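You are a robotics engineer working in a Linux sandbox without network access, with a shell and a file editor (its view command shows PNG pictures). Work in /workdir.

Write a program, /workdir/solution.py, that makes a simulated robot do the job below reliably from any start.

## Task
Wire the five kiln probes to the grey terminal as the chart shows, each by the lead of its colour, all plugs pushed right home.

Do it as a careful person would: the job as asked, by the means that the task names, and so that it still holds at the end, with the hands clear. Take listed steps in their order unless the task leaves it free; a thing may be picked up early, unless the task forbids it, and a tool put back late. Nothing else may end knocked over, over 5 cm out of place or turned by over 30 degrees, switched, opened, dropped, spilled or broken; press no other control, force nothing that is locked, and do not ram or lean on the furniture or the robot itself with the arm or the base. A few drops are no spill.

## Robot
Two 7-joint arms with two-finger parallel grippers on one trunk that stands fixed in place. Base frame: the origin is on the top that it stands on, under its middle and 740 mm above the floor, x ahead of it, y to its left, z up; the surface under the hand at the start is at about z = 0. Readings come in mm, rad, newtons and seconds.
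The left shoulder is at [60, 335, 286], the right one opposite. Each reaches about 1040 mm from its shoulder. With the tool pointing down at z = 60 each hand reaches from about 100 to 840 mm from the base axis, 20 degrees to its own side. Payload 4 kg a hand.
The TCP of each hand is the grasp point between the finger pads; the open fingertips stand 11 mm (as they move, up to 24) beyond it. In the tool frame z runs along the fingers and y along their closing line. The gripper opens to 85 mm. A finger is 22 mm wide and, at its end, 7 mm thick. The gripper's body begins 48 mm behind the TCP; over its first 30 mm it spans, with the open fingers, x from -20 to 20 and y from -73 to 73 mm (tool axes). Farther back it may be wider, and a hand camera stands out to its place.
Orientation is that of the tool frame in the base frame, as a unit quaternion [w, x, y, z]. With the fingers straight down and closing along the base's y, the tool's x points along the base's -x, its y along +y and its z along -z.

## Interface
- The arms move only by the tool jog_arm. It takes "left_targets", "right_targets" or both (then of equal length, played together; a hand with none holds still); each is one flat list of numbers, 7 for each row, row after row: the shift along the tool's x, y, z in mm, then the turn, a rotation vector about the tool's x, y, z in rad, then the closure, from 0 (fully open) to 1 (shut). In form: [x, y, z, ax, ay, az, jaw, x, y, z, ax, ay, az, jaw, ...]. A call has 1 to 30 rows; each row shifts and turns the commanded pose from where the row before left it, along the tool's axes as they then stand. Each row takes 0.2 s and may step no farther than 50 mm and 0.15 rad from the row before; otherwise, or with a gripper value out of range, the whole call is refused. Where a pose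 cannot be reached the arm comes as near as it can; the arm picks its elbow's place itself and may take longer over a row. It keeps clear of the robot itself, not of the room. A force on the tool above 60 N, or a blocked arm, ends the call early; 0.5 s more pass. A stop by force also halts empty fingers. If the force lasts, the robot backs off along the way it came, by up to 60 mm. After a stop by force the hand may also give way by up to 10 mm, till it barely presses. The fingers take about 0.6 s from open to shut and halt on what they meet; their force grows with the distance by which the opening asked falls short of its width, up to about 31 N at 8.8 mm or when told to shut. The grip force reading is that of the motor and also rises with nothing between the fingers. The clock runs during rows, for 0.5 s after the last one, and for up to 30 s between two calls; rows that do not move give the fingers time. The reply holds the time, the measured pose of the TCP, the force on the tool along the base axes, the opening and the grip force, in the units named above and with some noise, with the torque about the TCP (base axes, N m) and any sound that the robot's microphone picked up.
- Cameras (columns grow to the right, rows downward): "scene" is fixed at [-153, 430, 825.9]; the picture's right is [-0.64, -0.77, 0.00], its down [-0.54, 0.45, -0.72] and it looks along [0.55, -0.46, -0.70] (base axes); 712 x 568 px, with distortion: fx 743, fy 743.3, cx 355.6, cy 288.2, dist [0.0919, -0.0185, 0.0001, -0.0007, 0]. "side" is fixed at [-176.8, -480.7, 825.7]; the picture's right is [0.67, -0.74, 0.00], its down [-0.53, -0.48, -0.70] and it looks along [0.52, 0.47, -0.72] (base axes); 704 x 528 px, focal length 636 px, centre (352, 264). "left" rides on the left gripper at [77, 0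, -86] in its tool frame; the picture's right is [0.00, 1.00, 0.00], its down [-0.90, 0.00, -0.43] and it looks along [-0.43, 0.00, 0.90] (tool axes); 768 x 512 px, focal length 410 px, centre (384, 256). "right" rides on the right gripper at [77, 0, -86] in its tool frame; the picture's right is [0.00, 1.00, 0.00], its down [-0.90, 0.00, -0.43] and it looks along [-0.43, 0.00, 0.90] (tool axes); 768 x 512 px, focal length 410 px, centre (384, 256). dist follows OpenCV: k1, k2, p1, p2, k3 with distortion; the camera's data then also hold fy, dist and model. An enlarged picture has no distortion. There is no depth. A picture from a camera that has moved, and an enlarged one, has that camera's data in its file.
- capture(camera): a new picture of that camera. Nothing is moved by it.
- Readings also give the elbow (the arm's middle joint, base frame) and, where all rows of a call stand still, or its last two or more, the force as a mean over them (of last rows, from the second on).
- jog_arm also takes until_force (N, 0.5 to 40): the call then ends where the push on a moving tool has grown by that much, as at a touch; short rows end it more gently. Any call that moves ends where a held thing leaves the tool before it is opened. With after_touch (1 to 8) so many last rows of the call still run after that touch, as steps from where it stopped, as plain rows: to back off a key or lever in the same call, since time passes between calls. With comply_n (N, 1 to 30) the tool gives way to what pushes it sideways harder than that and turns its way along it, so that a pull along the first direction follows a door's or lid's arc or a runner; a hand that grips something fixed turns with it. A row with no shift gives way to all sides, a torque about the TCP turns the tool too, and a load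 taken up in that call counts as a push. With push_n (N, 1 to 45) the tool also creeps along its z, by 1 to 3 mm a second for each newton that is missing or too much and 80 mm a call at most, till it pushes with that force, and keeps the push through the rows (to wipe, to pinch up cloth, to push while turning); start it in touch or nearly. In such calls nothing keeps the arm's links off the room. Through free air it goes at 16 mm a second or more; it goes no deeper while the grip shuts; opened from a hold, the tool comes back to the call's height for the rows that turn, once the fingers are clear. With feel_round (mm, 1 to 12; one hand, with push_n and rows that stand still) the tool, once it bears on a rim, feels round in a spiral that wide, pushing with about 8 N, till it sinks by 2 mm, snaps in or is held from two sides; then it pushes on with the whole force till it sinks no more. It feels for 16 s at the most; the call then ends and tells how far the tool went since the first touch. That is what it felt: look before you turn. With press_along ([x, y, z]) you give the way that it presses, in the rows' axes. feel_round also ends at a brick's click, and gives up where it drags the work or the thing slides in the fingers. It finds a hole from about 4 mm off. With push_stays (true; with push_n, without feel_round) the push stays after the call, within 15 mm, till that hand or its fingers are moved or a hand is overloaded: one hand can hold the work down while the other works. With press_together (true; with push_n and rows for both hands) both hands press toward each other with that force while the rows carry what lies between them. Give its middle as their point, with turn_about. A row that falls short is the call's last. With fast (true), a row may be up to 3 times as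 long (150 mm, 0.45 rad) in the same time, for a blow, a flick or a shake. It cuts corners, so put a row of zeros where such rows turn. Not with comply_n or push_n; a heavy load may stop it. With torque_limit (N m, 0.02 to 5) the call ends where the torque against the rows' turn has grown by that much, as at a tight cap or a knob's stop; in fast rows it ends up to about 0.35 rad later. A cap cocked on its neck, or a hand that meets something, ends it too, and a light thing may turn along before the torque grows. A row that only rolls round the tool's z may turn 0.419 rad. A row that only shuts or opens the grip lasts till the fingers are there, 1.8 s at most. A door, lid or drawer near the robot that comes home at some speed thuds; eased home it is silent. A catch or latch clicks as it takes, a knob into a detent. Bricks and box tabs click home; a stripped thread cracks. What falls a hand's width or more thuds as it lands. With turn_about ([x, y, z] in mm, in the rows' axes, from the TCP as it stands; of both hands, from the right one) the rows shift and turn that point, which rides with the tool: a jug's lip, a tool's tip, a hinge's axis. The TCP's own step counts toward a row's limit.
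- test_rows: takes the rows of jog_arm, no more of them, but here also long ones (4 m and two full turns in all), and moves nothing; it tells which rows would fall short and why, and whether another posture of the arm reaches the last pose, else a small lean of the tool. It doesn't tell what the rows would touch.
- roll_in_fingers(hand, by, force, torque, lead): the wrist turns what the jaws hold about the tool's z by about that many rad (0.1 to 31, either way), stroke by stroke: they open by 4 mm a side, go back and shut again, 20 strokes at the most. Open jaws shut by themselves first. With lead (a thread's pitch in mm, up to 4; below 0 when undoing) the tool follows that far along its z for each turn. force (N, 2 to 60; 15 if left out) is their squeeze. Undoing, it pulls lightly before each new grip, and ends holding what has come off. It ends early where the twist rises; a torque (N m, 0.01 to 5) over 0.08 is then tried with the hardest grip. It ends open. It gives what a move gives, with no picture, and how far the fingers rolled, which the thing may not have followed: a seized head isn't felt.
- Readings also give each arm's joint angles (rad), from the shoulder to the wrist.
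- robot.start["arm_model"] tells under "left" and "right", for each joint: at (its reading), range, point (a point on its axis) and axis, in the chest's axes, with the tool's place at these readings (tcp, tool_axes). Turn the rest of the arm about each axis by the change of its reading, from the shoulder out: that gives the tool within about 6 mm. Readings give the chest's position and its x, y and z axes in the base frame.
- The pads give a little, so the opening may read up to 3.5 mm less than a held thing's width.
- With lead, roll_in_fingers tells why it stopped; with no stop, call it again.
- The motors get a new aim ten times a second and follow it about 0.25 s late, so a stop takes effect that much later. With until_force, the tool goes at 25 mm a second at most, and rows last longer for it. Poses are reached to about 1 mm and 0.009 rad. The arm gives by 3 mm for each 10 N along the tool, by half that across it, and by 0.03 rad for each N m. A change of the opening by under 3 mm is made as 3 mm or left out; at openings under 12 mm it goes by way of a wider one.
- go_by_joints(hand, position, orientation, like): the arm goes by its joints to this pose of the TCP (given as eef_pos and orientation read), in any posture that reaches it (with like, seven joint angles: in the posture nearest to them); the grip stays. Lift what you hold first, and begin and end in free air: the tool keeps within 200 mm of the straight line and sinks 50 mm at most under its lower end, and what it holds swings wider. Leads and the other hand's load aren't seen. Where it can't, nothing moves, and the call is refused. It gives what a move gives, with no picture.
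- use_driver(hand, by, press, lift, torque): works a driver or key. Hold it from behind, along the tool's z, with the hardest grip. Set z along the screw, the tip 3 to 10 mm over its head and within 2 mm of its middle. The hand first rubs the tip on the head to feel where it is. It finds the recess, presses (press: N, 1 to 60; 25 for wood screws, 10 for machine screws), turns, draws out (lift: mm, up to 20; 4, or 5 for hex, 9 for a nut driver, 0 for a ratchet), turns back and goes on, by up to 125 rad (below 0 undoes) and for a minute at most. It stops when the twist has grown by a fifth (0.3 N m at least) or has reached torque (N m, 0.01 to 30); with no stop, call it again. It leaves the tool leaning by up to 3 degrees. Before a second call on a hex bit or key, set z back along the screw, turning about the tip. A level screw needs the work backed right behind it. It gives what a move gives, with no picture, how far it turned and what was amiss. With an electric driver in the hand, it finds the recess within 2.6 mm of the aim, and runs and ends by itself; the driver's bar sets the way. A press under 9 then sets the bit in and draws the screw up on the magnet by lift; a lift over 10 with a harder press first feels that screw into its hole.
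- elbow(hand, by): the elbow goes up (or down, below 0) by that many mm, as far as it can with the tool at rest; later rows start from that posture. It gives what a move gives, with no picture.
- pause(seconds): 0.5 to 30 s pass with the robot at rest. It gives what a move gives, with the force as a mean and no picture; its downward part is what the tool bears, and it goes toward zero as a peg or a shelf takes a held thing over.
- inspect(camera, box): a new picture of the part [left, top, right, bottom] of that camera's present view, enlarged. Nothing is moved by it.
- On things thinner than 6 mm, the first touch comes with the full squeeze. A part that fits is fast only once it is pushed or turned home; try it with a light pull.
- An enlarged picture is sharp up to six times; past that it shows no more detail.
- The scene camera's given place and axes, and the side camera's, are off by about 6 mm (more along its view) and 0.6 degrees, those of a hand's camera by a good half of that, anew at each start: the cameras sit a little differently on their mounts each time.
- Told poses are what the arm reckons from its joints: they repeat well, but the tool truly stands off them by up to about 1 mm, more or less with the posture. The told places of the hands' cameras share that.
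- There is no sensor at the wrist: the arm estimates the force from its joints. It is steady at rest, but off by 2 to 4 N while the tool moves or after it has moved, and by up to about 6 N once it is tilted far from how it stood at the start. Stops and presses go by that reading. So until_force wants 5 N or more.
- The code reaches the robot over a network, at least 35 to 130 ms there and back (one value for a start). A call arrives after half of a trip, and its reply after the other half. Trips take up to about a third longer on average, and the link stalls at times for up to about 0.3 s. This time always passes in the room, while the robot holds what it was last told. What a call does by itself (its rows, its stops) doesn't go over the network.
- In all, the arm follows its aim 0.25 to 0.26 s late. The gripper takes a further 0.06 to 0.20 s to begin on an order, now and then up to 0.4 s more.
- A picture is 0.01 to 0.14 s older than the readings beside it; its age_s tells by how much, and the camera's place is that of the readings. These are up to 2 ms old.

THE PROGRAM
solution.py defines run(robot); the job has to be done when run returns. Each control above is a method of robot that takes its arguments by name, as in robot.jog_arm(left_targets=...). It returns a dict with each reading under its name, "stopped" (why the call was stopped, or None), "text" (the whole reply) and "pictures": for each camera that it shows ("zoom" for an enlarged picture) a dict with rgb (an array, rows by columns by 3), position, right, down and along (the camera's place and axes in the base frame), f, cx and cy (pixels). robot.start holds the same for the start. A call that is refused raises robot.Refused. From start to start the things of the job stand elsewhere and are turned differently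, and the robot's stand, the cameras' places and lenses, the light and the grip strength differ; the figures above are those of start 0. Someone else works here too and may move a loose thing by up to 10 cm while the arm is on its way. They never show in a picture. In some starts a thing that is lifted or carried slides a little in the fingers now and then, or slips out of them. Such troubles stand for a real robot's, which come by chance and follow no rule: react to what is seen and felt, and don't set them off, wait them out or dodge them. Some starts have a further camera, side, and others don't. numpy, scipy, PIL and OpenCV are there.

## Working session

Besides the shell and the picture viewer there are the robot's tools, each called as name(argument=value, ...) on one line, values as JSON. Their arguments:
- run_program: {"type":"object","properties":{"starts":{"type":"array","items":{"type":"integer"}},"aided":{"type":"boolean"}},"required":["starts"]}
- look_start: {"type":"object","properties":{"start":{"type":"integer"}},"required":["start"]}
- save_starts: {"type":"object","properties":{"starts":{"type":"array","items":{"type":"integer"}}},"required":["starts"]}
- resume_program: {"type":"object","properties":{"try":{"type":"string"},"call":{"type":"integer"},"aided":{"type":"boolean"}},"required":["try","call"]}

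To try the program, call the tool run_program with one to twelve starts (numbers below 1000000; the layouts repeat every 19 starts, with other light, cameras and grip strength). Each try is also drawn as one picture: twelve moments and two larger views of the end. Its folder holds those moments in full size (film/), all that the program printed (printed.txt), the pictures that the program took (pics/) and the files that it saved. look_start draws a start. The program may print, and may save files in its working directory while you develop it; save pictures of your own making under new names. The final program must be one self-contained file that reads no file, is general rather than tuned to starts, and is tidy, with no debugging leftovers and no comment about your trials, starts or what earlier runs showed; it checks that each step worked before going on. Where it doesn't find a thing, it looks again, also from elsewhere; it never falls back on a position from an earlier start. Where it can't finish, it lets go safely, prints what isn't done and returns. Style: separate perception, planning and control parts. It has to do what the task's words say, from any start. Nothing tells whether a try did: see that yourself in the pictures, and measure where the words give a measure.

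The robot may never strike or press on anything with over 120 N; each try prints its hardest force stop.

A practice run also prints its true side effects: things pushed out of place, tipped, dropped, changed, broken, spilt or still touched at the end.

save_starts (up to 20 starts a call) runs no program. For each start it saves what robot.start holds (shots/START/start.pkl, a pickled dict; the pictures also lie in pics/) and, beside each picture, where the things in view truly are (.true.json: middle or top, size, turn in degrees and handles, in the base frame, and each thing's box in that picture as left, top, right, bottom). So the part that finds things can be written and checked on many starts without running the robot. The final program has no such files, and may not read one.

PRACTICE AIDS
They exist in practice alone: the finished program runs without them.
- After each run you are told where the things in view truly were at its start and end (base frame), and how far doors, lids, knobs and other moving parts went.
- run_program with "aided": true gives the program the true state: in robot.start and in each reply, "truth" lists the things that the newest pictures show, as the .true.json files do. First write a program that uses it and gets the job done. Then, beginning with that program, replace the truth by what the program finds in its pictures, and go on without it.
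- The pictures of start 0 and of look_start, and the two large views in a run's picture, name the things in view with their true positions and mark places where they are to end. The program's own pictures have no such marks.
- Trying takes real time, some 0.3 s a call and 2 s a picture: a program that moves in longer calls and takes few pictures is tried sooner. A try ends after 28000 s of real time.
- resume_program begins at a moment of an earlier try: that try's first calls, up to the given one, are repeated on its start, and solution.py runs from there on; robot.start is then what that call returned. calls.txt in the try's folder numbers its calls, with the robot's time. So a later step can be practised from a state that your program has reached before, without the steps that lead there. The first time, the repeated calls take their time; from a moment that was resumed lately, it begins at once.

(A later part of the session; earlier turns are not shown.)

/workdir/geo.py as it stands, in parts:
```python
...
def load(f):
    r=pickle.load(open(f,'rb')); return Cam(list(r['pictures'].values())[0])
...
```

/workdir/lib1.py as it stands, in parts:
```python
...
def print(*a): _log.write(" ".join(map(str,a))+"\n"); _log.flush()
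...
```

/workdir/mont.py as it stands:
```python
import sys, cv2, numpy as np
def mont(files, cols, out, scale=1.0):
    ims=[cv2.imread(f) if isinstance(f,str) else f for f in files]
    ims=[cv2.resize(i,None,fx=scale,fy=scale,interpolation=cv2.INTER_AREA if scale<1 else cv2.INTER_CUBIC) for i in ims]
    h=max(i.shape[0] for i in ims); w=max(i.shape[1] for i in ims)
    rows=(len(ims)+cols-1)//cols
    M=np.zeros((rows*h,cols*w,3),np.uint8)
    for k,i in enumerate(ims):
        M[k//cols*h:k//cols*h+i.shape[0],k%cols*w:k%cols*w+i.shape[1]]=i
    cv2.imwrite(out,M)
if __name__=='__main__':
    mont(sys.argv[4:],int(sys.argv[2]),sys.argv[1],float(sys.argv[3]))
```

run_program(starts=[1,3,4,5,7,8], aided=true)

```text
start 1: the program ran to its end; ended at 60 s after 43 calls; force stops 0; side effects: none; picture: runs/006_start1/film.png
truly, at the start (base frame, mm): red lead middle [434.0, -95.0, 3.0]; red plug middle [437.0, 165.0, 7.0], turned 0.0 degrees; red plug middle [430.0, -355.0, 7.0], turned 179.0 degrees; yellow lead middle [205.0, 94.0, 3.0]; yellow plug middle [219.0, 353.0, 7.0], turned 177.0 degrees; yellow plug middle [193.0, -166.0, 7.0], turned -2.0 degrees; green lead middle [316.0, -119.0, 3.0]; green plug middle [293.0, 140.0, 8.0], turned -7.0 degrees; green plug middle [337.0, -377.0, 7.0], turned -176.0 degrees; black lead middle [389.0, -10.0, 3.0]; black plug middle [359.0, 249.0, 7.0], turned -174.0 degrees; black plug middle [421.0, -268.0, 7.0], turned 7.0 degrees; blue lead middle [284.0, 6.0, 3.0]; blue plug middle [313.0, 264.0, 7.0], turned -6.0 degrees; blue plug middle [254.0, -252.0, 7.0], turned 173.0 degrees; wiring chart middle [700.0, -81.0, 133.0], turned -94.0 degrees
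truly, at the end (base frame, mm): red lead middle [434.0, -95.0, 3.0]; red plug middle [437.0, 165.0, 7.0], turned 0.0 degrees; red plug middle [430.0, -355.0, 7.0], turned 179.0 degrees; yellow lead middle [205.0, 94.0, 3.0]; yellow plug middle [219.0, 353.0, 7.0], turned 177.0 degrees; yellow plug middle [193.0, -166.0, 7.0], turned -2.0 degrees; green lead middle [316.0, -227.0, 3.0]; green plug middle [295.0, 32.0, 8.0], turned 19.0 degrees; green plug middle [349.0, -483.0, 8.0], turned 21.0 degrees; black lead middle [389.0, -10.0, 3.0]; black plug middle [359.0, 249.0, 7.0], turned -174.0 degrees; black plug middle [421.0, -268.0, 7.0], turned 7.0 degrees; blue lead middle [284.0, -3.0, 3.0]; blue plug middle [313.0, 255.0, 8.0], turned 10.0 degrees; blue plug middle [255.0, -261.0, 8.0], turned 152.0 degrees; wiring chart middle [700.0, -81.0, 133.0], turned -94.0 degrees

start 3: the program ran to its end; ended at 60 s after 43 calls; force stops 0; side effects: none; picture: runs/006_start3/film.png
truly, at the start (base frame, mm): red lead middle [288.0, -48.0, 3.0]; red plug middle [279.0, 211.0, 7.0], turned 2.0 degrees; red plug middle [295.0, -308.0, 7.0], turned -179.0 degrees; yellow lead middle [146.0, 50.0, 3.0]; yellow plug middle [142.0, 309.0, 7.0], turned -180.0 degrees; yellow plug middle [150.0, -211.0, 7.0], turned 1.0 degrees; green lead middle [246.0, 30.0, 3.0]; green plug middle [246.0, 290.0, 7.0], turned 179.0 degrees; green plug middle [246.0, -230.0, 7.0], turned 0.0 degrees; black lead middle [340.0, 119.0, 3.0]; black plug middle [355.0, 379.0, 7.0], turned 177.0 degrees; black plug middle [328.0, -140.0, 7.0], turned -2.0 degrees; blue lead middle [196.0, 111.0, 3.0]; blue plug middle [183.0, 370.0, 7.0], turned 3.0 degrees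; blue plug middle [208.0, -149.0, 7.0], turned -178.0 degrees; wiring chart middle [646.0, 4.0, 133.0], turned -93.0 degrees
truly, at the end (base frame, mm): red lead middle [288.0, -48.0, 3.0]; red plug middle [279.0, 211.0, 7.0], turned 2.0 degrees; red plug middle [295.0, -308.0, 7.0], turned -179.0 degrees; yellow lead middle [146.0, 50.0, 3.0]; yellow plug middle [142.0, 309.0, 7.0], turned -180.0 degrees; yellow plug middle [150.0, -211.0, 7.0], turned 1.0 degrees; green lead middle [246.0, 30.0, 3.0]; green plug middle [246.0, 290.0, 7.0], turned 179.0 degrees; green plug middle [246.0, -230.0, 7.0], turned 0.0 degrees; black lead middle [345.0, 222.0, 3.0]; black plug middle [354.0, 478.0, 8.0], turned 15.0 degrees; black plug middle [328.0, -34.0, 8.0], turned -175.0 degrees; blue lead middle [196.0, 111.0, 3.0]; blue plug middle [183.0, 370.0, 7.0], turned 3.0 degrees; blue plug middle [208.0, -149.0, 7.0], turned -178.0 degrees; wiring chart middle [646.0, 4.0, 133.0], turned -93.0 degrees

start 4: the program ran to its end; ended at 64 s after 43 calls; force stops 0; side effects: none; picture: runs/006_start4/film.png
truly, at the start (base frame, mm): red lead middle [339.0, -65.0, 3.0]; red plug middle [336.0, 195.0, 7.0], turned 1.0 degrees; red plug middle [340.0, -325.0, 7.0], turned 180.0 degrees; yellow lead middle [173.0, -54.0, 3.0]; yellow plug middle [182.0, 205.0, 7.0], turned 178.0 degrees; yellow plug middle [165.0, -314.0, 7.0], turned -1.0 degrees; green lead middle [381.0, -144.0, 3.0]; green plug middle [432.0, 98.0, 7.0], turned 146.0 degrees; green plug middle [416.0, -398.0, 7.0], turned 10.0 degrees; black lead middle [406.0, -31.0, 3.0]; black plug middle [411.0, 227.0, 7.0], turned 178.0 degrees; black plug middle [444.0, -281.0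, 7.0], turned 23.0 degrees; blue lead middle [227.0, -151.0, 3.0]; blue plug middle [187.0, 106.0, 7.0], turned 9.0 degrees; blue plug middle [266.0, -408.0, 7.0], turned -172.0 degrees; wiring chart middle [714.0, -145.0, 133.0], turned -90.0 degrees
truly, at the end (base frame, mm): red lead middle [322.0, 38.0, 3.0]; red plug middle [336.0, 290.0, 8.0], turned 159.0 degrees; red plug middle [337.0, -217.0, 8.0], turned -5.0 degrees; yellow lead middle [173.0, -54.0, 3.0]; yellow plug middle [182.0, 205.0, 7.0], turned 178.0 degrees; yellow plug middle [165.0, -314.0, 7.0], turned -1.0 degrees; green lead middle [381.0, -144.0, 3.0]; green plug middle [432.0, 98.0, 7.0], turned 146.0 degrees; green plug middle [416.0, -398.0, 7.0], turned 10.0 degrees; black lead middle [406.0, -31.0, 3.0]; black plug middle [411.0, 227.0, 7.0], turned 178.0 degrees; black plug middle [444.0, -281.0, 7.0], turned 23.0 degrees; blue lead middle [227.0, -151.0, 3.0]; blue plug middle [187.0, 106.0, 8.0], turned 9.0 degrees; blue plug middle [266.0, -408.0, 7.0], turned -172.0 degrees; wiring chart middle [714.0, -145.0, 133.0], turned -90.0 degrees

start 5: the program ran to its end; ended at 64 s after 43 calls; force stops 0; side effects: none; picture: runs/006_start5/film.png
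truly, at the start (base frame, mm): red lead middle [420.0, -109.0, 4.0]; red plug middle [335.0, 133.0, 7.0], turned -153.0 degrees; red plug middle [433.0, -364.0, 7.0], turned -5.0 degrees; yellow lead middle [206.0, 89.0, 3.0]; yellow plug middle [185.0, 347.0, 7.0], turned -176.0 degrees; yellow plug middle [227.0, -171.0, 7.0], turned 5.0 degrees; green lead middle [318.0, 50.0, 3.0]; green plug middle [339.0, 309.0, 7.0], turned 175.0 degrees; green plug middle [296.0, -209.0, 8.0], turned -26.0 degrees; black lead middle [418.0, 21.0, 3.0]; black plug middle [423.0, 280.0, 7.0], turned 2.0 degrees; black plug middle [358.0, -229.0, 7.0], turned 154.0 degrees; blue lead middle [296.0, -80.0, 3.0]; blue plug middle [258.0, 177.0, 7.0], turned 9.0 degrees; blue plug middle [332.0, -337.0, 7.0], turned -172.0 degrees; wiring chart middle [714.0, -45.0, 133.0], turned -90.0 degrees
truly, at the end (base frame, mm): red lead middle [420.0, -109.0, 4.0]; red plug middle [335.0, 133.0, 7.0], turned -153.0 degrees; red plug middle [433.0, -364.0, 7.0], turned -5.0 degrees; yellow lead middle [206.0, 88.0, 3.0]; yellow plug middle [185.0, 347.0, 7.0], turned -176.0 degrees; yellow plug middle [227.0, -171.0, 8.0], turned 6.0 degrees; green lead middle [300.0, 52.0, 5.0]; green plug middle [335.0, 309.0, 8.0], turned -5.0 degrees; green plug middle [290.0, -204.0, 8.0], turned -169.0 degrees; black lead middle [418.0, 21.0, 3.0]; black plug middle [423.0, 280.0, 7.0], turned 2.0 degrees; black plug middle [358.0, -229.0, 7.0], turned 154.0 degrees; blue lead middle [244.0, -78.0, 5.0]; blue plug middle [258.0, 154.0, 8.0], turned 13.0 degrees; blue plug middle [302.0, -267.0, 8.0], turned -120.0 degrees

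start 7: the program crashed; ended at 5 s after 2 calls; force stops 0; side effects: none; picture: runs/006_start7/film.png
truly, at the start (base frame, mm): red lead middle [425.0, 83.0, 3.0]; red plug middle [419.0, 343.0, 7.0], turned 2.0 degrees; red plug middle [430.0, -177.0, 7.0], turned -179.0 degrees; yellow lead middle [165.0, -2.0, 3.0]; yellow plug middle [148.0, 258.0, 7.0], turned -176.0 degrees; yellow plug middle [184.0, -261.0, 7.0], turned 5.0 degrees; green lead middle [287.0, -7.0, 3.0]; green plug middle [288.0, 253.0, 7.0], turned 179.0 degrees; green plug middle [287.0, -267.0, 7.0], turned 0.0 degrees; black lead middle [392.0, -83.0, 3.0]; black plug middle [397.0, 177.0, 7.0], turned 178.0 degrees; black plug middle [388.0, -343.0, 7.0], turned -1.0 degrees; blue lead middle [236.0, 79.0, 3.0]; blue plug middle [233.0, 339.0, 7.0], turned 1.0 degrees; blue plug middle [236.0, -181.0, 7.0], turned 180.0 degrees; wiring chart middle [700.0, -60.0, 133.0], turned -87.0 degrees
truly, at the end (base frame, mm): red lead middle [425.0, 83.0, 3.0]; red plug middle [419.0, 343.0, 7.0], turned 2.0 degrees; red plug middle [430.0, -177.0, 7.0], turned -179.0 degrees; yellow lead middle [165.0, -2.0, 3.0]; yellow plug middle [148.0, 258.0, 7.0], turned -176.0 degrees; yellow plug middle [184.0, -261.0, 7.0], turned 5.0 degrees; green lead middle [287.0, -7.0, 3.0]; green plug middle [288.0, 253.0, 7.0], turned 179.0 degrees; green plug middle [287.0, -267.0, 7.0], turned 0.0 degrees; black lead middle [392.0, -83.0, 3.0]; black plug middle [397.0, 177.0, 7.0], turned 178.0 degrees; black plug middle [388.0, -343.0, 7.0], turned -1.0 degrees; blue lead middle [236.0, 79.0, 3.0]; blue plug middle [233.0, 339.0, 7.0], turned 1.0 degrees; blue plug middle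 [236.0, -181.0, 7.0], turned 180.0 degrees
Traceback (most recent call last):
  File "solution.py", line 84, in run
    _,n,c,d,h,s=max(C,key=lambda x:x[0])
                ~~~^^^^^^^^^^^^^^^^^^^^^
ValueError: max() iterable argument is empty

start 8: the program ran to its end; ended at 67 s after 43 calls; force stops 0; side effects: none; picture: runs/006_start8/film.png
truly, at the start (base frame, mm): red lead middle [332.0, -181.0, 3.0]; red plug middle [324.0, 79.0, 7.0], turned 2.0 degrees; red plug middle [338.0, -441.0, 7.0], turned -179.0 degrees; yellow lead middle [192.0, -89.0, 3.0]; yellow plug middle [169.0, 170.0, 7.0], turned -175.0 degrees; yellow plug middle [217.0, -348.0, 7.0], turned 6.0 degrees; green lead middle [307.0, -40.0, 3.0]; green plug middle [315.0, 220.0, 7.0], turned 178.0 degrees; green plug middle [301.0, -299.0, 7.0], turned -1.0 degrees; black lead middle [374.0, 50.0, 3.0]; black plug middle [345.0, 309.0, 7.0], turned -174.0 degrees; black plug middle [404.0, -208.0, 7.0], turned 7.0 degrees; blue lead middle [256.0, 16.0, 3.0]; blue plug middle [274.0, 275.0, 7.0], turned -4.0 degrees; blue plug middle [236.0, -243.0, 7.0], turned 175.0 degrees; wiring chart middle [692.0, -119.0, 133.0], turned -88.0 degrees
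truly, at the end (base frame, mm): red lead middle [335.0, -191.0, 13.0]; red plug middle [322.0, 43.0, 8.0], turned -167.0 degrees; red plug middle [332.0, -397.0, 8.0], turned -128.0 degrees; yellow lead middle [192.0, -89.0, 3.0]; yellow plug middle [169.0, 170.0, 7.0], turned -175.0 degrees; yellow plug middle [217.0, -348.0, 7.0], turned 6.0 degrees; green lead middle [306.0, -40.0, 3.0]; green plug middle [314.0, 221.0, 8.0], turned 169.0 degrees; green plug middle [298.0, -299.0, 8.0], turned 7.0 degrees; black lead middle [375.0, 51.0, 3.0]; black plug middle [344.0, 309.0, 8.0], turned 27.0 degrees; black plug middle [403.0, -208.0, 8.0], turned 24.0 degrees; blue lead middle [256.0, 16.0, 3.0]; blue plug middle [274.0, 275.0, 7.0], turned -4.0 degrees; blue plug middle [236.0, -243.0, 7.0], turned 175.0 degrees
```

```bash
cd /workdir; for d in runs/006_*; do echo $d; grep -h "REL\|gbj\|refus" $d/log.txt | cut -c1-130 | sed 's/None \[\]//; s/\.0,/,/g'; done
```

```text
runs/006_start1
gbj 1.6 [0.175, 0.023, -0.248, 1.698, 0.005, 1.419, 2.719] [350.1, 200, 350.2]
gbj 3.8 [0.152, 0.024, -0.276, 1.698, 0.009, 1.419, 2.71] [350.1, -199.8, 349.7]
REL above [-11.4   0.1  51.9] -7.0 88 [293, 140, 8.0] 27.7 0.0 
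REL grasp [-12.7   0.5  19.4] -5.0 89 [294, 141, 8.0] 14.8 25.6 
REL lift [-12.7  -0.3  19.9] -4.0 89 [293, 141, 110.0] 14.8 25.9 
REL carry [-11.9  -0.   19.2] -100.0 88 [382, 50, 111.0] 14.8 26.1 
REL down [-12.5   0.2  19.5] -100.0 88 [382, 50, 50.0] 14.8 25.5 
REL back [-12.5  -0.1  20.2] -6.0 89 [293, 141, 110.0] 14.8 26.2 
REL carry [-12.7   0.5  19.5] -98.0 89 [383, 50, 110.0] 14.8 26.2 
REL down [-12.6   0.1  20.2] -98.0 89 [382, 50, 50.0] 14.8 26.0 
REL back [-12.2  -0.6  19.9] -6.0 89 [293, 140, 110.0] 14.8 25.7 
REL carry [-12.8   0.2  19.4] -98.0 89 [383, 50, 110.0] 14.8 26.0 
REL down [-12.2   0.   19.8] -98.0 89 [382, 50, 50.0] 14.8 25.9 
REL back [-13.1  -0.4  19.4] -5.0 89 [293, 141, 111.0] 14.8 25.9 
REL put [-12.9  -0.1  20.2] -5.0 89 [293, 141, 8.0] 27.7 0.1 
REL touch [ 0.4 10.4 25.7] 1.0 90 [293, 141, 7.0] 42.9 0.1 stopped in row 6 (left hand): the force on the tool changed by as m
REL endpinch [-0.5 10.3 26.8] 9.0 91 [293, 141, 8.0] 30.0 25.9 
REL endlift [ 0.   9.8 27.1] 9.0 91 [292, 141, 53.0] 30.0 25.2 
REL enddown [-0.1  9.6 27.2] 9.0 91 [292, 91, 8.0] 30.0 25.9 
REL cablepinch [-76.3  -1.1  20.4] -1.0 90 [293, 92, 8.0] 0.8 26.1 
REL cablelift [-66.6   0.3  56.6] -89.0 51 [292, 82, 23.0] 0.8 26.1 
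REL cabletow [-76.2   1.   25.5] -65.0 86 [295, 32, 9.0] 0.8 26.0 
REL done [-76.4   1.5 127.2] 19.0 90 [295, 32, 8.0] 25.8 0.1 
runs/006_start3
gbj 3.8 [0.15, 0.026, -0.272, 1.696, 0.007, 1.422, 2.721] [349.9, 200, 350.0]
gbj 5.3 [0.106, 0.024, -0.321, 1.698, 0.012, 1.417, 2.714] [350.3, -200.1, 349.6]
REL above [-11.9  -0.5  53.2] -2.0 90 [328, -140, 7.0] 26.9 0.0 
REL grasp [-11.5   0.2  18. ] -2.0 90 [328, -140, 8.0] 15.0 37.1 
REL lift [-11.8  -0.1  18.8] -2.0 90 [328, -140, 112.0] 15.0 36.8 
REL carry [-11.3   0.1  18.4] 90.0 90 [327, -50, 112.0] 15.0 37.2 
REL down [-10.9   0.   18.8] 90.0 90 [327, -50, 51.0] 15.0 36.9 
REL back [-11.6   0.2  18.5] -3.0 90 [328, -140, 112.0] 15.0 36.7 
REL carry [-11.7  -0.1  18.2] 89.0 90 [328, -50, 112.0] 15.0 36.7 
REL down [-11.2  -0.1  18.1] 90.0 90 [327, -50, 52.0] 15.0 36.9 
REL back [-11.9   0.4  18.9] -4.0 90 [328, -140, 111.0] 15.0 37.1 
REL carry [-11.2  -0.3  18.9] 90.0 90 [327, -51, 111.0] 15.0 37.1 
REL down [-11.   -0.2  18.3] 90.0 90 [327, -50, 52.0] 15.0 37.0 
REL back [-14.    0.2  16.9] 18.0 94 [328, -142, 113.0] 15.0 36.9 
REL put [-14.1   0.3  20. ] -1.0 90 [328, -143, 7.0] 27.2 0.0 
REL touch [ 0.1 -9.8 25.6] -3.0 90 [328, -143, 7.0] 42.5 0.2 stopped in row 6 (right hand): the force on the tool changed by a
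REL endpinch [ -0.4 -10.5  26.8] 6.0 91 [328, -144, 8.0] 29.9 36.8 
REL endlift [ -0.4 -10.3  27.1] 7.0 91 [328, -143, 53.0] 29.9 36.8 
REL enddown [  0.6 -10.2  26.7] 6.0 91 [327, -93, 8.0] 29.9 37.1 
REL cablepinch [-75.1  -1.2  17.5] -166.0 89 [326, -94, 8.0] 3.1 36.7 
REL cablelift [-64.1   1.4  55. ] -120.0 46 [328, -83, 25.0] 3.1 36.7 
REL cabletow [-74.4   0.6  26.6] -156.0 82 [326, -33, 8.0] 3.1 36.6 
REL done [-75.2   3.4 126.9] -175.0 90 [328, -34, 8.0] 25.2 0.1 
runs/006_start4
gbj 2.4 [0.204, 0.021, -0.216, 1.698, 0.003, 1.421, 2.721] [349.6, 200.1, 350.7]
gbj 7.9 [0.469, 0.016, 0.052, 1.707, 0, 1.421, 2.726] [349.8, -200.1, 349.7]
REL above [-11.4  -0.1  52.3] 180.0 90 [340, -325, 7.0] 26.9 0.0 
REL grasp [-12.3   1.1  19.2] 180.0 90 [341, -325, 7.0] 14.7 26.0 
REL lift [-12.4   0.5  18. ] 180.0 90 [341, -326, 112.0] 14.7 27.0 
REL carry [-12.7  -0.4  18.6] -91.0 90 [396, -50, 111.0] 14.7 26.2 
REL down [-12.9  -0.8  18. ] -91.0 90 [397, -51, 52.0] 14.7 26.8 
REL back [-11.7   0.6  18.8] 180.0 90 [340, -325, 111.0] 14.7 26.7 
REL carry [-12.9  -0.5  18.2] -91.0 90 [397, -50, 111.0] 14.7 27.0 
REL down [-12.7  -0.4  18.7] -91.0 90 [397, -50, 51.0] 14.7 27.0 
REL back [-12.7   0.1  19.1] -179.0 90 [340, -326, 111.0] 14.7 26.9 
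REL carry [-12.1  -0.2  18.7] -91.0 90 [396, -50, 111.0] 14.7 26.0 
REL down [-12.6   0.2  18.1] -91.0 90 [397, -50, 52.0] 14.7 26.2 
REL back [-12.2   1.   18.8] -180.0 90 [341, -325, 112.0] 14.7 26.3 
REL put [-12.7   3.   18.7] -1.0 90 [343, -326, 8.0] 27.6 0.0 
REL touch [ 1.4 -9.9 25. ] -3.0 90 [342, -326, 7.0] 42.3 0.0 stopped in row 6 (right hand): the force on the tool changed by a
REL endpinch [  0.8 -10.7  26.2] 2.0 91 [342, -327, 8.0] 30.1 26.9 
REL endlift [  0.9 -10.2  26.9] 2.0 91 [341, -326, 53.0] 30.1 26.6 
REL enddown [  1.2 -10.6  26.5] 2.0 91 [341, -277, 8.0] 30.1 27.0 
REL cablepinch [-75.9   0.9  17. ] -3.0 90 [343, -278, 8.0] 3.5 26.7 
REL cablelift [-63.7  -0.   55.9] -17.0 50 [342, -266, 24.0] 3.5 27.2 
REL cabletow [-74.9   0.2  26.4] -9.0 84 [344, -217, 8.0] 3.5 26.4 
REL done [-75.1  -7.2 126.8] -5.0 90 [337, -217, 8.0] 25.5 0.0 
runs/006_start5
gbj 3.1 [0.136, 0.026, -0.29, 1.696, 0.01, 1.421, 2.712] [349.8, 200.5, 349.9]
gbj 5.8 [0.157, 0.026, -0.269, 1.695, 0.009, 1.424, 2.717] [350.5, -200, 350.4]
REL above [-11.7  -0.   53. ] -172.0 90 [332, -337, 7.0] 27.6 0.0 
REL grasp [-13.   -1.2  19.6] -172.0 90 [331, -338, 7.0] 14.9 26.8 
REL lift [-12.1  -1.2  18.6] -172.0 90 [330, -337, 112.0] 14.9 27.0 
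REL carry [-11.8  -0.2  18.8] -91.0 90 [396, -50, 111.0] 14.9 27.0 
REL down [-12.4   0.1  18.9] -91.0 90 [396, -50, 51.0] 14.9 27.0 
REL back [-12.5  -0.6  18.6] -172.0 90 [331, -338, 112.0] 14.9 26.7 
REL carry [-11.9   0.3  19.1] -91.0 90 [396, -50, 111.0] 14.9 26.9 
REL down [-12.2  -0.1  18.6] -90.0 90 [396, -50, 51.0] 14.9 26.9 
REL back [-12.7  -0.3  18.6] -174.0 90 [332, -338, 112.0] 14.9 26.3 
REL carry [-12.2  -0.2  19.2] -92.0 90 [396, -50, 111.0] 14.9 26.7 
REL down [-12.   -0.2  18.8] -92.0 90 [396, -50, 51.0] 14.9 26.5 
REL back [-12.9  -1.1  18.6] -170.0 90 [331, -338, 112.0] 14.9 27.0 
REL put [-14.6  -2.2  19.3] -169.0 90 [330, -340, 8.0] 27.6 0.0 
REL touch [  0.9 -10.2  25.7] -168.0 90 [330, -340, 7.0] 42.5 0.1 stopped in row 6 (right hand): the force on the tool changed
REL endpinch [ -0.9 -10.1  26.8] -170.0 90 [330, -340, 8.0] 30.0 26.6 
REL endlift [ -1.5 -10.3  27.2] -170.0 91 [330, -340, 53.0] 30.0 26.8 
REL enddown [-0.7 -9.3 27.1] -170.0 91 [330, -290, 8.0] 30.0 27.2 
REL cablepinch [-74.5  -0.8  23. ] -131.0 90 [333, -296, 8.0] 0.5 26.5 
REL cablelift [-65.5  -3.1  61.5] -113.0 60 [325, -291, 19.0] 0.0 26.8 
REL cabletow [-73.9  -0.3  38.8] -127.0 81 [301, -263, 8.0] 0.0 26.7 
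REL done [-76.7  -2.3 138.6] -120.0 90 [302, -267, 8.0] 25.9 0.0 
runs/006_start7
gbj 1.6 [0.19, 0.023, -0.229, 1.7, 0.002, 1.421, 2.721] [349.5, 200.5, 350.0]
gbj 5.1 [0.129, 0.028, -0.297, 1.695, 0.01, 1.421, 2.716] [350, -200.1, 349.9]
runs/006_start8
gbj 2.2 [0.204, 0.021, -0.216, 1.7, 0.005, 1.417, 2.721] [350.1, 200.4, 349.7]
gbj 6.2 [0.175, 0.024, -0.248, 1.696, 0.003, 1.422, 2.717] [349.6, -199.5, 350.3]
REL above [-12.2   0.3  52.9] -179.0 90 [338, -441, 7.0] 27.3 0.2 
REL grasp [-12.3  -0.7  18.2] 178.0 90 [337, -441, 8.0] 14.9 26.1 
REL lift [-13.   -0.4  18. ] 178.0 90 [337, -442, 112.0] 14.9 25.8 
REL carry [-12.7   0.1  18.1] -92.0 90 [374, -49, 112.0] 14.9 25.8 
REL down [-12.2  -0.3  18.6] -92.0 90 [374, -50, 52.0] 14.9 26.2 
REL back [-12.4  -0.6  18.9] 178.0 91 [337, -442, 112.0] 14.9 25.2 
REL carry [-12.5  -0.7  18.9] -93.0 90 [374, -50, 112.0] 14.9 25.7 
REL down [-12.3  -0.7  18.9] -93.0 90 [374, -51, 52.0] 14.9 25.4 
REL back [-12.4  -0.8  18.4] 179.0 90 [337, -442, 113.0] 14.9 25.6 
REL carry [-13.   -0.4  18.6] -93.0 90 [375, -50, 113.0] 14.9 25.3 
REL down [-12.2  -0.1  18.9] -93.0 90 [374, -50, 53.0] 14.9 25.8 
REL back [-13.2  -0.6  18.8] 178.0 90 [337, -443, 114.0] 14.9 26.0 
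REL put [-13.8  -2.8  22.9] -168.0 90 [335, -443, 7.0] 27.6 0.0 
REL touch [-0.3 -9.7 25.8] -159.0 90 [334, -444, 7.0] 42.5 0.0 stopped in row 6 (right hand): the force on the tool changed by
REL endpinch [-0.6 -9.1 26.7] -160.0 91 [334, -443, 8.0] 30.1 26.0 
REL endlift [-0.6 -9.2 26.9] -161.0 91 [334, -443, 53.0] 30.1 25.9 
REL enddown [-1.  -9.8 27.1] -160.0 90 [335, -393, 8.0] 30.1 25.5 
REL cablepinch [-67.7  -7.7  35.3] -128.0 90 [332, -397, 8.0] 0.0 20.3 
REL cablelift [-66.7  -7.9  83.4] -128.0 90 [332, -397, 8.0] 0.0 20.8 
REL cabletow [-89.   -8.1  67.2] -128.0 90 [332, -397, 8.0] 0.0 19.9 
REL done [-89.4  -8.5 167. ] -128.0 90 [332, -397, 8.0] 26.0 0.1 
```

```bash
cd /workdir; python3 - <<'E'
import cv2
from mont import mont
ims=[]
for s in (1,3,4,5,8):
    for n in ('in0','in1'):
        im=cv2.imread(f'runs/006_start{s}/{n}.png'); h,w=im.shape[:2]; ims.append(im[:,w//2-170:w//2+170])
print(h,w)
mont(ims,5,'view/a.png',0.95)
E
```

```text
512 768
```

View /workdir/view/a.png

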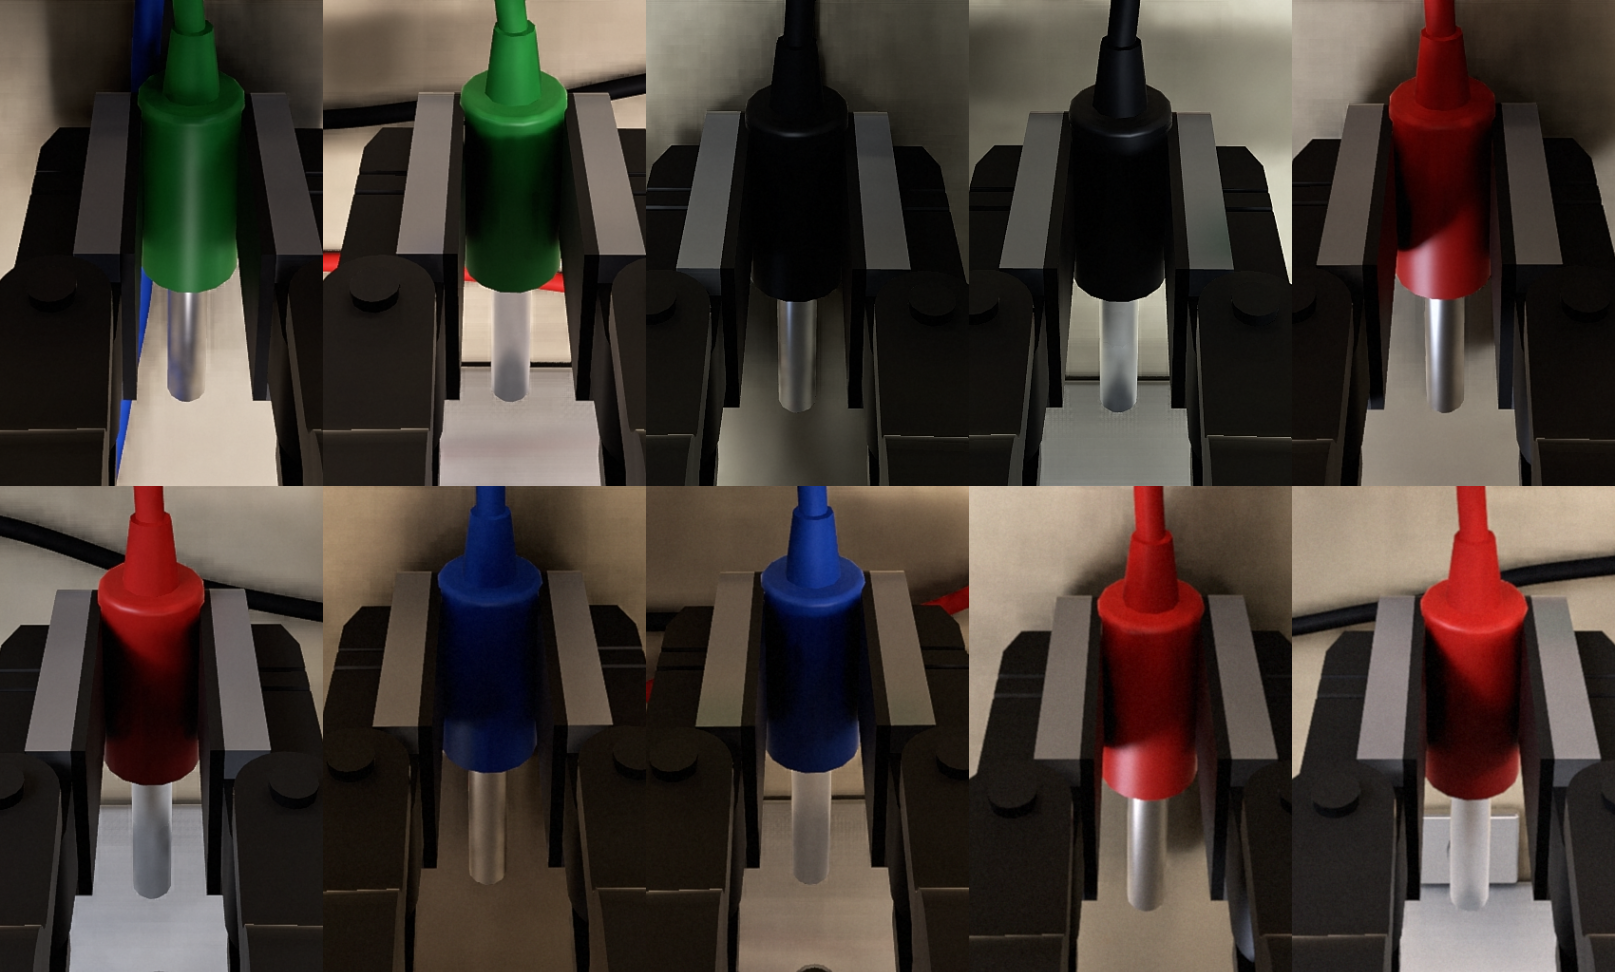

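```bash
cd /workdir; mkdir -p src; cat > src/a_head.py <<'E'
"""Wire the kiln probes to the terminal as the wiring chart shows.

The hand cameras find the sockets, read the chart and map the leads. Each plug
is taken by its barrel from above, lined up with its socket in the hand camera
and pushed until it snaps home. A plug that can't be taken where it lies is
first moved to a free place. Lengths are in mm, angles in rad, forces in N.
"""
from dataclasses import dataclass, field
from itertools import combinations

import cv2
import numpy as np
from scipy import ndimage, optimize
from scipy.spatial.transform import Rotation

# The leads. Distances along a plug count from its shoulder, where the pin begins.
COLOURS = ("red", "yellow", "green", "blue", "black")
BARREL_LENGTH, BARREL_RADIUS = 30.0, 7.5
PIN_LENGTH, PIN_RADIUS = 30.0, 3.0
SLEEVE_LENGTH = 10.0
CABLE_LENGTH = 455.0

# The terminal and the probes.
SOCKET_HEIGHT, SOCKET_PITCH = 50.0, 50.0
CASE_HEIGHT = 86.0

# The robot.
SIDES = {"left": 1.0, "right": -1.0}
PAD_HALF_WIDTH, PAD_THICKNESS = 11.0, 7.0
FULL_OPENING = 85.0
TIP_OPEN, TIP_SHUT = 11.0, 24.0
UP = np.array([0.0, 0.0, 1.0])


# ---------------------------------------------------------------------------
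# Geometry
# ---------------------------------------------------------------------------

def heading(yaw):
    return np.array([np.cos(yaw), np.sin(yaw)])


def across(yaw):
    return np.array([-np.sin(yaw), np.cos(yaw)])


def bearing(vector):
    return float(np.arctan2(vector[1], vector[0]))


def wrap(angle):
    return (angle + np.pi) % (2 * np.pi) - np.pi


def distance(a, b):
    return np.linalg.norm(np.subtract(a, b), axis=-1)


def at_height(xy, z):
    xy = np.asarray(xy, float)[..., :2]
    return np.concatenate([xy, np.full(xy.shape[:-1] + (1,), float(z))], axis=-1)


def rectangle(x0, x1, y0, y1, step=1.0):
    """Points that fill a rectangle."""
    xs = np.linspace(x0, x1, int(round((x1 - x0) / step)) + 1)
    ys = np.linspace(y0, y1, int(round((y1 - y0) / step)) + 1)
    return np.stack(np.meshgrid(xs, ys), axis=-1).reshape(-1, 2)


def place(points, origin, yaw):
    """Plane points turned by yaw and shifted; origin and yaw may be arrays of poses."""
    c, s = np.cos(yaw)[..., None], np.sin(yaw)[..., None]
    x, y = points[:, 0], points[:, 1]
    return np.stack([c * x - s * y, s * x + c * y], axis=-1) + np.asarray(origin)[..., None, :]


def tool_axes(yaw, pitch=0.0):
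    """Fingers down with the camera behind them, leaning forward by pitch."""
    return Rotation.from_euler("ZY", [yaw, -pitch]).as_matrix() @ np.diag([-1.0, 1.0, -1.0])


def axes_of(quaternion):
    return Rotation.from_quat(np.roll(quaternion, -1)).as_matrix()


E
cat > src/b_view.py <<'E'
# ---------------------------------------------------------------------------
# Perception: cameras
# ---------------------------------------------------------------------------

def lookup(image, pixels):
    """Bilinear samples of an image at (column, row) places of any array shape."""
    flat = np.asarray(pixels, np.float32).reshape(-1, 2)
    padded = np.pad(flat, ((0, -len(flat) % 1024), (0, 0))).reshape(-1, 1024, 2)
    values = cv2.remap(image, padded, None, cv2.INTER_LINEAR)
    values = values.reshape((-1,) + image.shape[2:])[:len(flat)]
    return values.reshape(np.shape(pixels)[:-1] + image.shape[2:])


class Mount:
    """Where a hand's camera sits on its tool."""

    def __init__(self, picture, tcp, axes):
        self.axes = np.array([picture["right"], picture["down"], picture["along"]]) @ axes
        self.told = (np.asarray(picture["position"]) - tcp) @ axes
        self.error = np.zeros(3)


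class View:
    """A hand camera's picture, with the poses of the camera and its tool."""

    def __init__(self, picture, mount):
        self.rgb = np.asarray(picture["rgb"], np.float32)
        self.focal = picture["f"]
        self.centre = np.array([picture["cx"], picture["cy"]]) - 0.5
        self.axes = np.array([picture["right"], picture["down"], picture["along"]])
        self.tool = self.axes.T @ mount.axes
        self.tcp = np.asarray(picture["position"]) - self.tool @ mount.told
        self.origin = self.from_tool(mount.told + mount.error)

    def from_tool(self, points):
        return np.asarray(points) @ self.tool.T + self.tcp

    def project(self, points):
        local = (np.asarray(points) - self.origin) @ self.axes.T
        return local[..., :2] / np.maximum(local[..., 2:], 1.0) * self.focal + self.centre

    def sample(self, points):
        return lookup(self.rgb, self.project(points))

    def shows(self, points):
        """Whether the points are in the picture and clear of the fingers."""
        column, row = np.moveaxis(self.project(points), -1, 0)
        height, width = self.rgb.shape[:2]
        fingertips = self.project(self.from_tool([PAD_HALF_WIDTH + 1, 0, TIP_SHUT + 1]))[1]
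        return (column > 1) & (column < width - 2) & (row > 1) & (row < min(height - 2, fingertips))

    def through(self, points, z):
        """Where the lines of sight through the points reach the height z."""
        rays = np.asarray(points) - self.origin
        return self.origin + rays * (z - self.origin[2]) / rays[..., 2:]

    def box_round(self, points):
        """The part of the picture that holds the points, for an enlarged picture."""
        pixels = self.project(points)
        size = self.rgb.shape[1::-1]
        corners = np.clip([pixels.min(axis=0), pixels.max(axis=0)], 0, size)
        return [int(round(v)) for v in corners.ravel()]


class Edges:
    """Rates how well short line pieces, given in the tool's frame, lie on a picture's edges."""

    def __init__(self, view, blur):
        self.view = view
        smooth = cv2.GaussianBlur(np.sqrt(view.rgb + 4), (0, 0), blur)
        self.slopes = [cv2.Sobel(smooth, cv2.CV_32F, *order) * blur / 8 for order in ((1, 0), (0, 1))]

    def support(self, starts, ends):
        a, b = (self.view.project(self.view.from_tool(p)) for p in (starts, ends))
        along = (b - a) / distance(a, b)[..., None]
        by_column, by_row = (lookup(slope, (a + b) / 2) for slope in self.slopes)
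        crossing = np.linalg.norm(by_row * along[..., :1] - by_column * along[..., 1:], axis=-1)
        running = np.linalg.norm(by_column * along[..., :1] + by_row * along[..., 1:], axis=-1)
        strength = np.maximum(crossing - 0.5 * running, 0)
        return (strength / (strength + 0.6)).mean(axis=-1)


def line_pieces(*lines):
    """Start and end points of the pieces of some polylines."""
    return np.vstack([line[:-1] for line in lines]), np.vstack([line[1:] for line in lines])


def grid(*ranges):
    return np.stack(np.meshgrid(*ranges), axis=-1).reshape(-1, len(ranges))


def climb(score, start, steps):
    """The nearest maximum of a score and its value."""
    simplex = np.vstack([start, start + np.diag(steps)])
    best = optimize.minimize(lambda p: -score(p), start, method="Nelder-Mead",
                             options={"initial_simplex": simplex, "xatol": 0.01, "fatol": 1e-5})
    return best.x, -best.fun


def mount_error(view, opening):
    """How far the camera truly is from its assumed place, by the outline of the open pads."""
    lines = []
    for side in SIDES.values():
        inner, outer = side * opening / 2, side * (opening / 2 + PAD_THICKNESS)
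        corners = [(PAD_HALF_WIDTH, outer, TIP_OPEN - 8), (PAD_HALF_WIDTH, outer, TIP_OPEN),
                   (PAD_HALF_WIDTH, inner, TIP_OPEN), (-PAD_HALF_WIDTH, inner, TIP_OPEN),
                   (-PAD_HALF_WIDTH, inner, TIP_OPEN - 30)]
        lines += [np.linspace(a, b, 9) for a, b in zip(corners, corners[1:])]
    starts, ends = line_pieces(*lines)
    trials = grid(*[np.arange(-9, 9.1, 0.75)] * 3)
    rough = Edges(view, 2.0).support(starts - trials[:, None], ends - trials[:, None])
    sharp = Edges(view, 1.0)
    return climb(lambda e: sharp.support(starts - e, ends - e), trials[np.argmax(rough)], [0.4] * 3)


E
cat > dev.py <<'E'
import pickle, glob, json, time
import numpy as np, cv2
from mont import mont
exec(''.join(open(f).read() for f in sorted(glob.glob('/workdir/src/[a-y]_*.py'))))
def start_mount(s,h):
    st=pickle.load(open(f'/workdir/shots/{s}/start.pkl','rb'))
    return Mount(st['pictures'][h],np.array(st[h+'_eef_pos']),axes_of(st[h+'_orientation'])),st
def pic(f):
    return list(pickle.load(open(f,'rb'))['pictures'].values())[0]
def bgr(a): return np.clip(a,0,255).astype(np.uint8)[...,::-1].copy()
E
python3 - <<'E'
from dev import *
E=[];ims=[]
for s in range(19):
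    for h in SIDES:
        m,st=start_mount(s,h); v=View(st['pictures'][h],m)
        t0=time.time(); e,sc=mount_error(v,st[h+'_opening']); E.append(e)
        if s<19: print(s,h,m.told.round(1),e.round(1),round(sc,2),end=' | ' if h=='left' else '\n')
        if s<3:
            m.error=e; v=View(st['pictures'][h],m); im=cv2.resize(bgr(255*(v.rgb/255)**.6),None,fx=4,fy=4,interpolation=cv2.INTER_CUBIC)
            for sd in (1,-1):
                i,o=sd*42.55,sd*49.55
                for c in [(11,o,3),(11,o,11),(11,i,11),(-11,i,11),(-11,i,-19)]:
                    cv2.circle(im,tuple(((v.project(v.from_tool(c))+.5)*4).astype(int)),3,(0,0,255),-1)
            ims.append(im[1200:1950,2000:2500])
E=np.array(E);print(E.mean(0),E.std(0),time.time()-t0)
mont(ims,6,'view/a.png',0.6)
E
```

```text
0 left [ 77.1   0.1 -85.7] [ 0.1 -0.8 -1.7] 0.7 | 0 right [ 76.9   0.4 -85.6] [-5.5 -2.2  6.5] 0.66
1 left [ 76.9   0.  -85.8] [ 0.1 -3.8 -1.8] 0.72 | 1 right [ 76.6   0.2 -85.7] [-3.1 -1.3  2.1] 0.6
2 left [ 77.2  -0.2 -86.1] [ 3.7  4.4 -0.5] 0.67 | 2 right [ 77.4   0.6 -85.9] [-2.8 -1.9  6. ] 0.6
3 left [ 76.8   0.2 -85.9] [ 0.1 -2.3  8.1] 0.69 | 3 right [ 76.3   0.4 -85.8] [ 5.9  1.2 -5.5] 0.71
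4 left [ 78.4   0.3 -85.1] [-7.4  0.3  2.5] 0.64 | 4 right [ 76.3  -0.2 -85.8] [ 2.2  1.7 -2.8] 0.54
5 left [ 77.3   0.5 -86. ] [ 0.1  1.9 -1.6] 0.72 | 5 right [ 77.    0.7 -85.9] [ 0.8 -1.5 -5.8] 0.67
6 left [ 77.   -0.1 -86. ] [-2.7  0.9  5. ] 0.59 | 6 right [ 77.2   0.2 -85.7] [ 1.9 -0.7 -1.8] 0.6
7 left [ 76.8  -0.1 -85.8] [ 3.4  1.1 -2. ] 0.6 | 7 right [ 76.8  -0.5 -85.8] [ 2.1 -2.4 -6.4] 0.59
8 left [ 77.   -0.3 -85.9] [3.8 4.4 1.8] 0.56 | 8 right [ 77.5   0.2 -85.6] [ 2.9 -2.9 -3. ] 0.54
9 left [ 76.5  -0.3 -86.1] [ 5.4  4.  -0.1] 0.57 | 9 right [ 77.2  -0.5 -85.8] [ 1.6  0.7 -0.1] 0.54
10 left [ 77.1  -0.4 -85.8] [ 3.6 -1.8 -3.5] 0.64 | 10 right [ 77.4  -0.1 -85.6] [ 0.2 -1.9  1.3] 0.65
11 left [ 76.9  -0.2 -86.3] [-0.1  2.5  5.3] 0.6 | 11 right [ 77.5   0.2 -85.9] [-0.7 -0.4  3.1] 0.59
12 left [ 77.1   0.4 -86.3] [5.4 1.2 1. ] 0.6 | 12 right [ 76.5   0.4 -85.6] [ 0.3 -1.8 -2.2] 0.66
13 left [ 76.5  -0.2 -86.1] [ 3.8  0.9 -2.1] 0.67 | 13 right [ 76.6  -0.7 -85.9] [-0.9  1.1  5.1] 0.58
14 left [ 76.6  -0.2 -85.8] [ 5.   0.4 -0.5] 0.67 | 14 right [ 77.   -0.5 -85.9] [-0.5  2.7  6.6] 0.59
15 left [ 76.4  -0.2 -86. ] [ 2.3 -0.4 -0. ] 0.58 | 15 right [ 76.8  -0.7 -86. ] [-3.4  2.2  2.1] 0.51
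16 left [ 77.2  -0.1 -85.8] [3.  0.4 3.7] 0.55 | 16 right [ 76.4   0.5 -85.6] [-3.1 -1.5  5.1] 0.56
17 left [ 76.4   0.5 -85.9] [6.1 1.4 2.9] 0.54 | 17 right [ 76.3  -0.2 -85.7] [-1.9  5.2  7.5] 0.58
18 left [ 76.5  -0.1 -86.1] [ 2.3 -4.8  1.1] 0.68 | 18 right [ 77.3  -0.8 -85.2] [ 0.7  3.3 -3.5] 0.72
[0.91914227 0.25764799 0.83134439] [3.1248113  2.33728438 3.79556383] 0.2515370845794678
```

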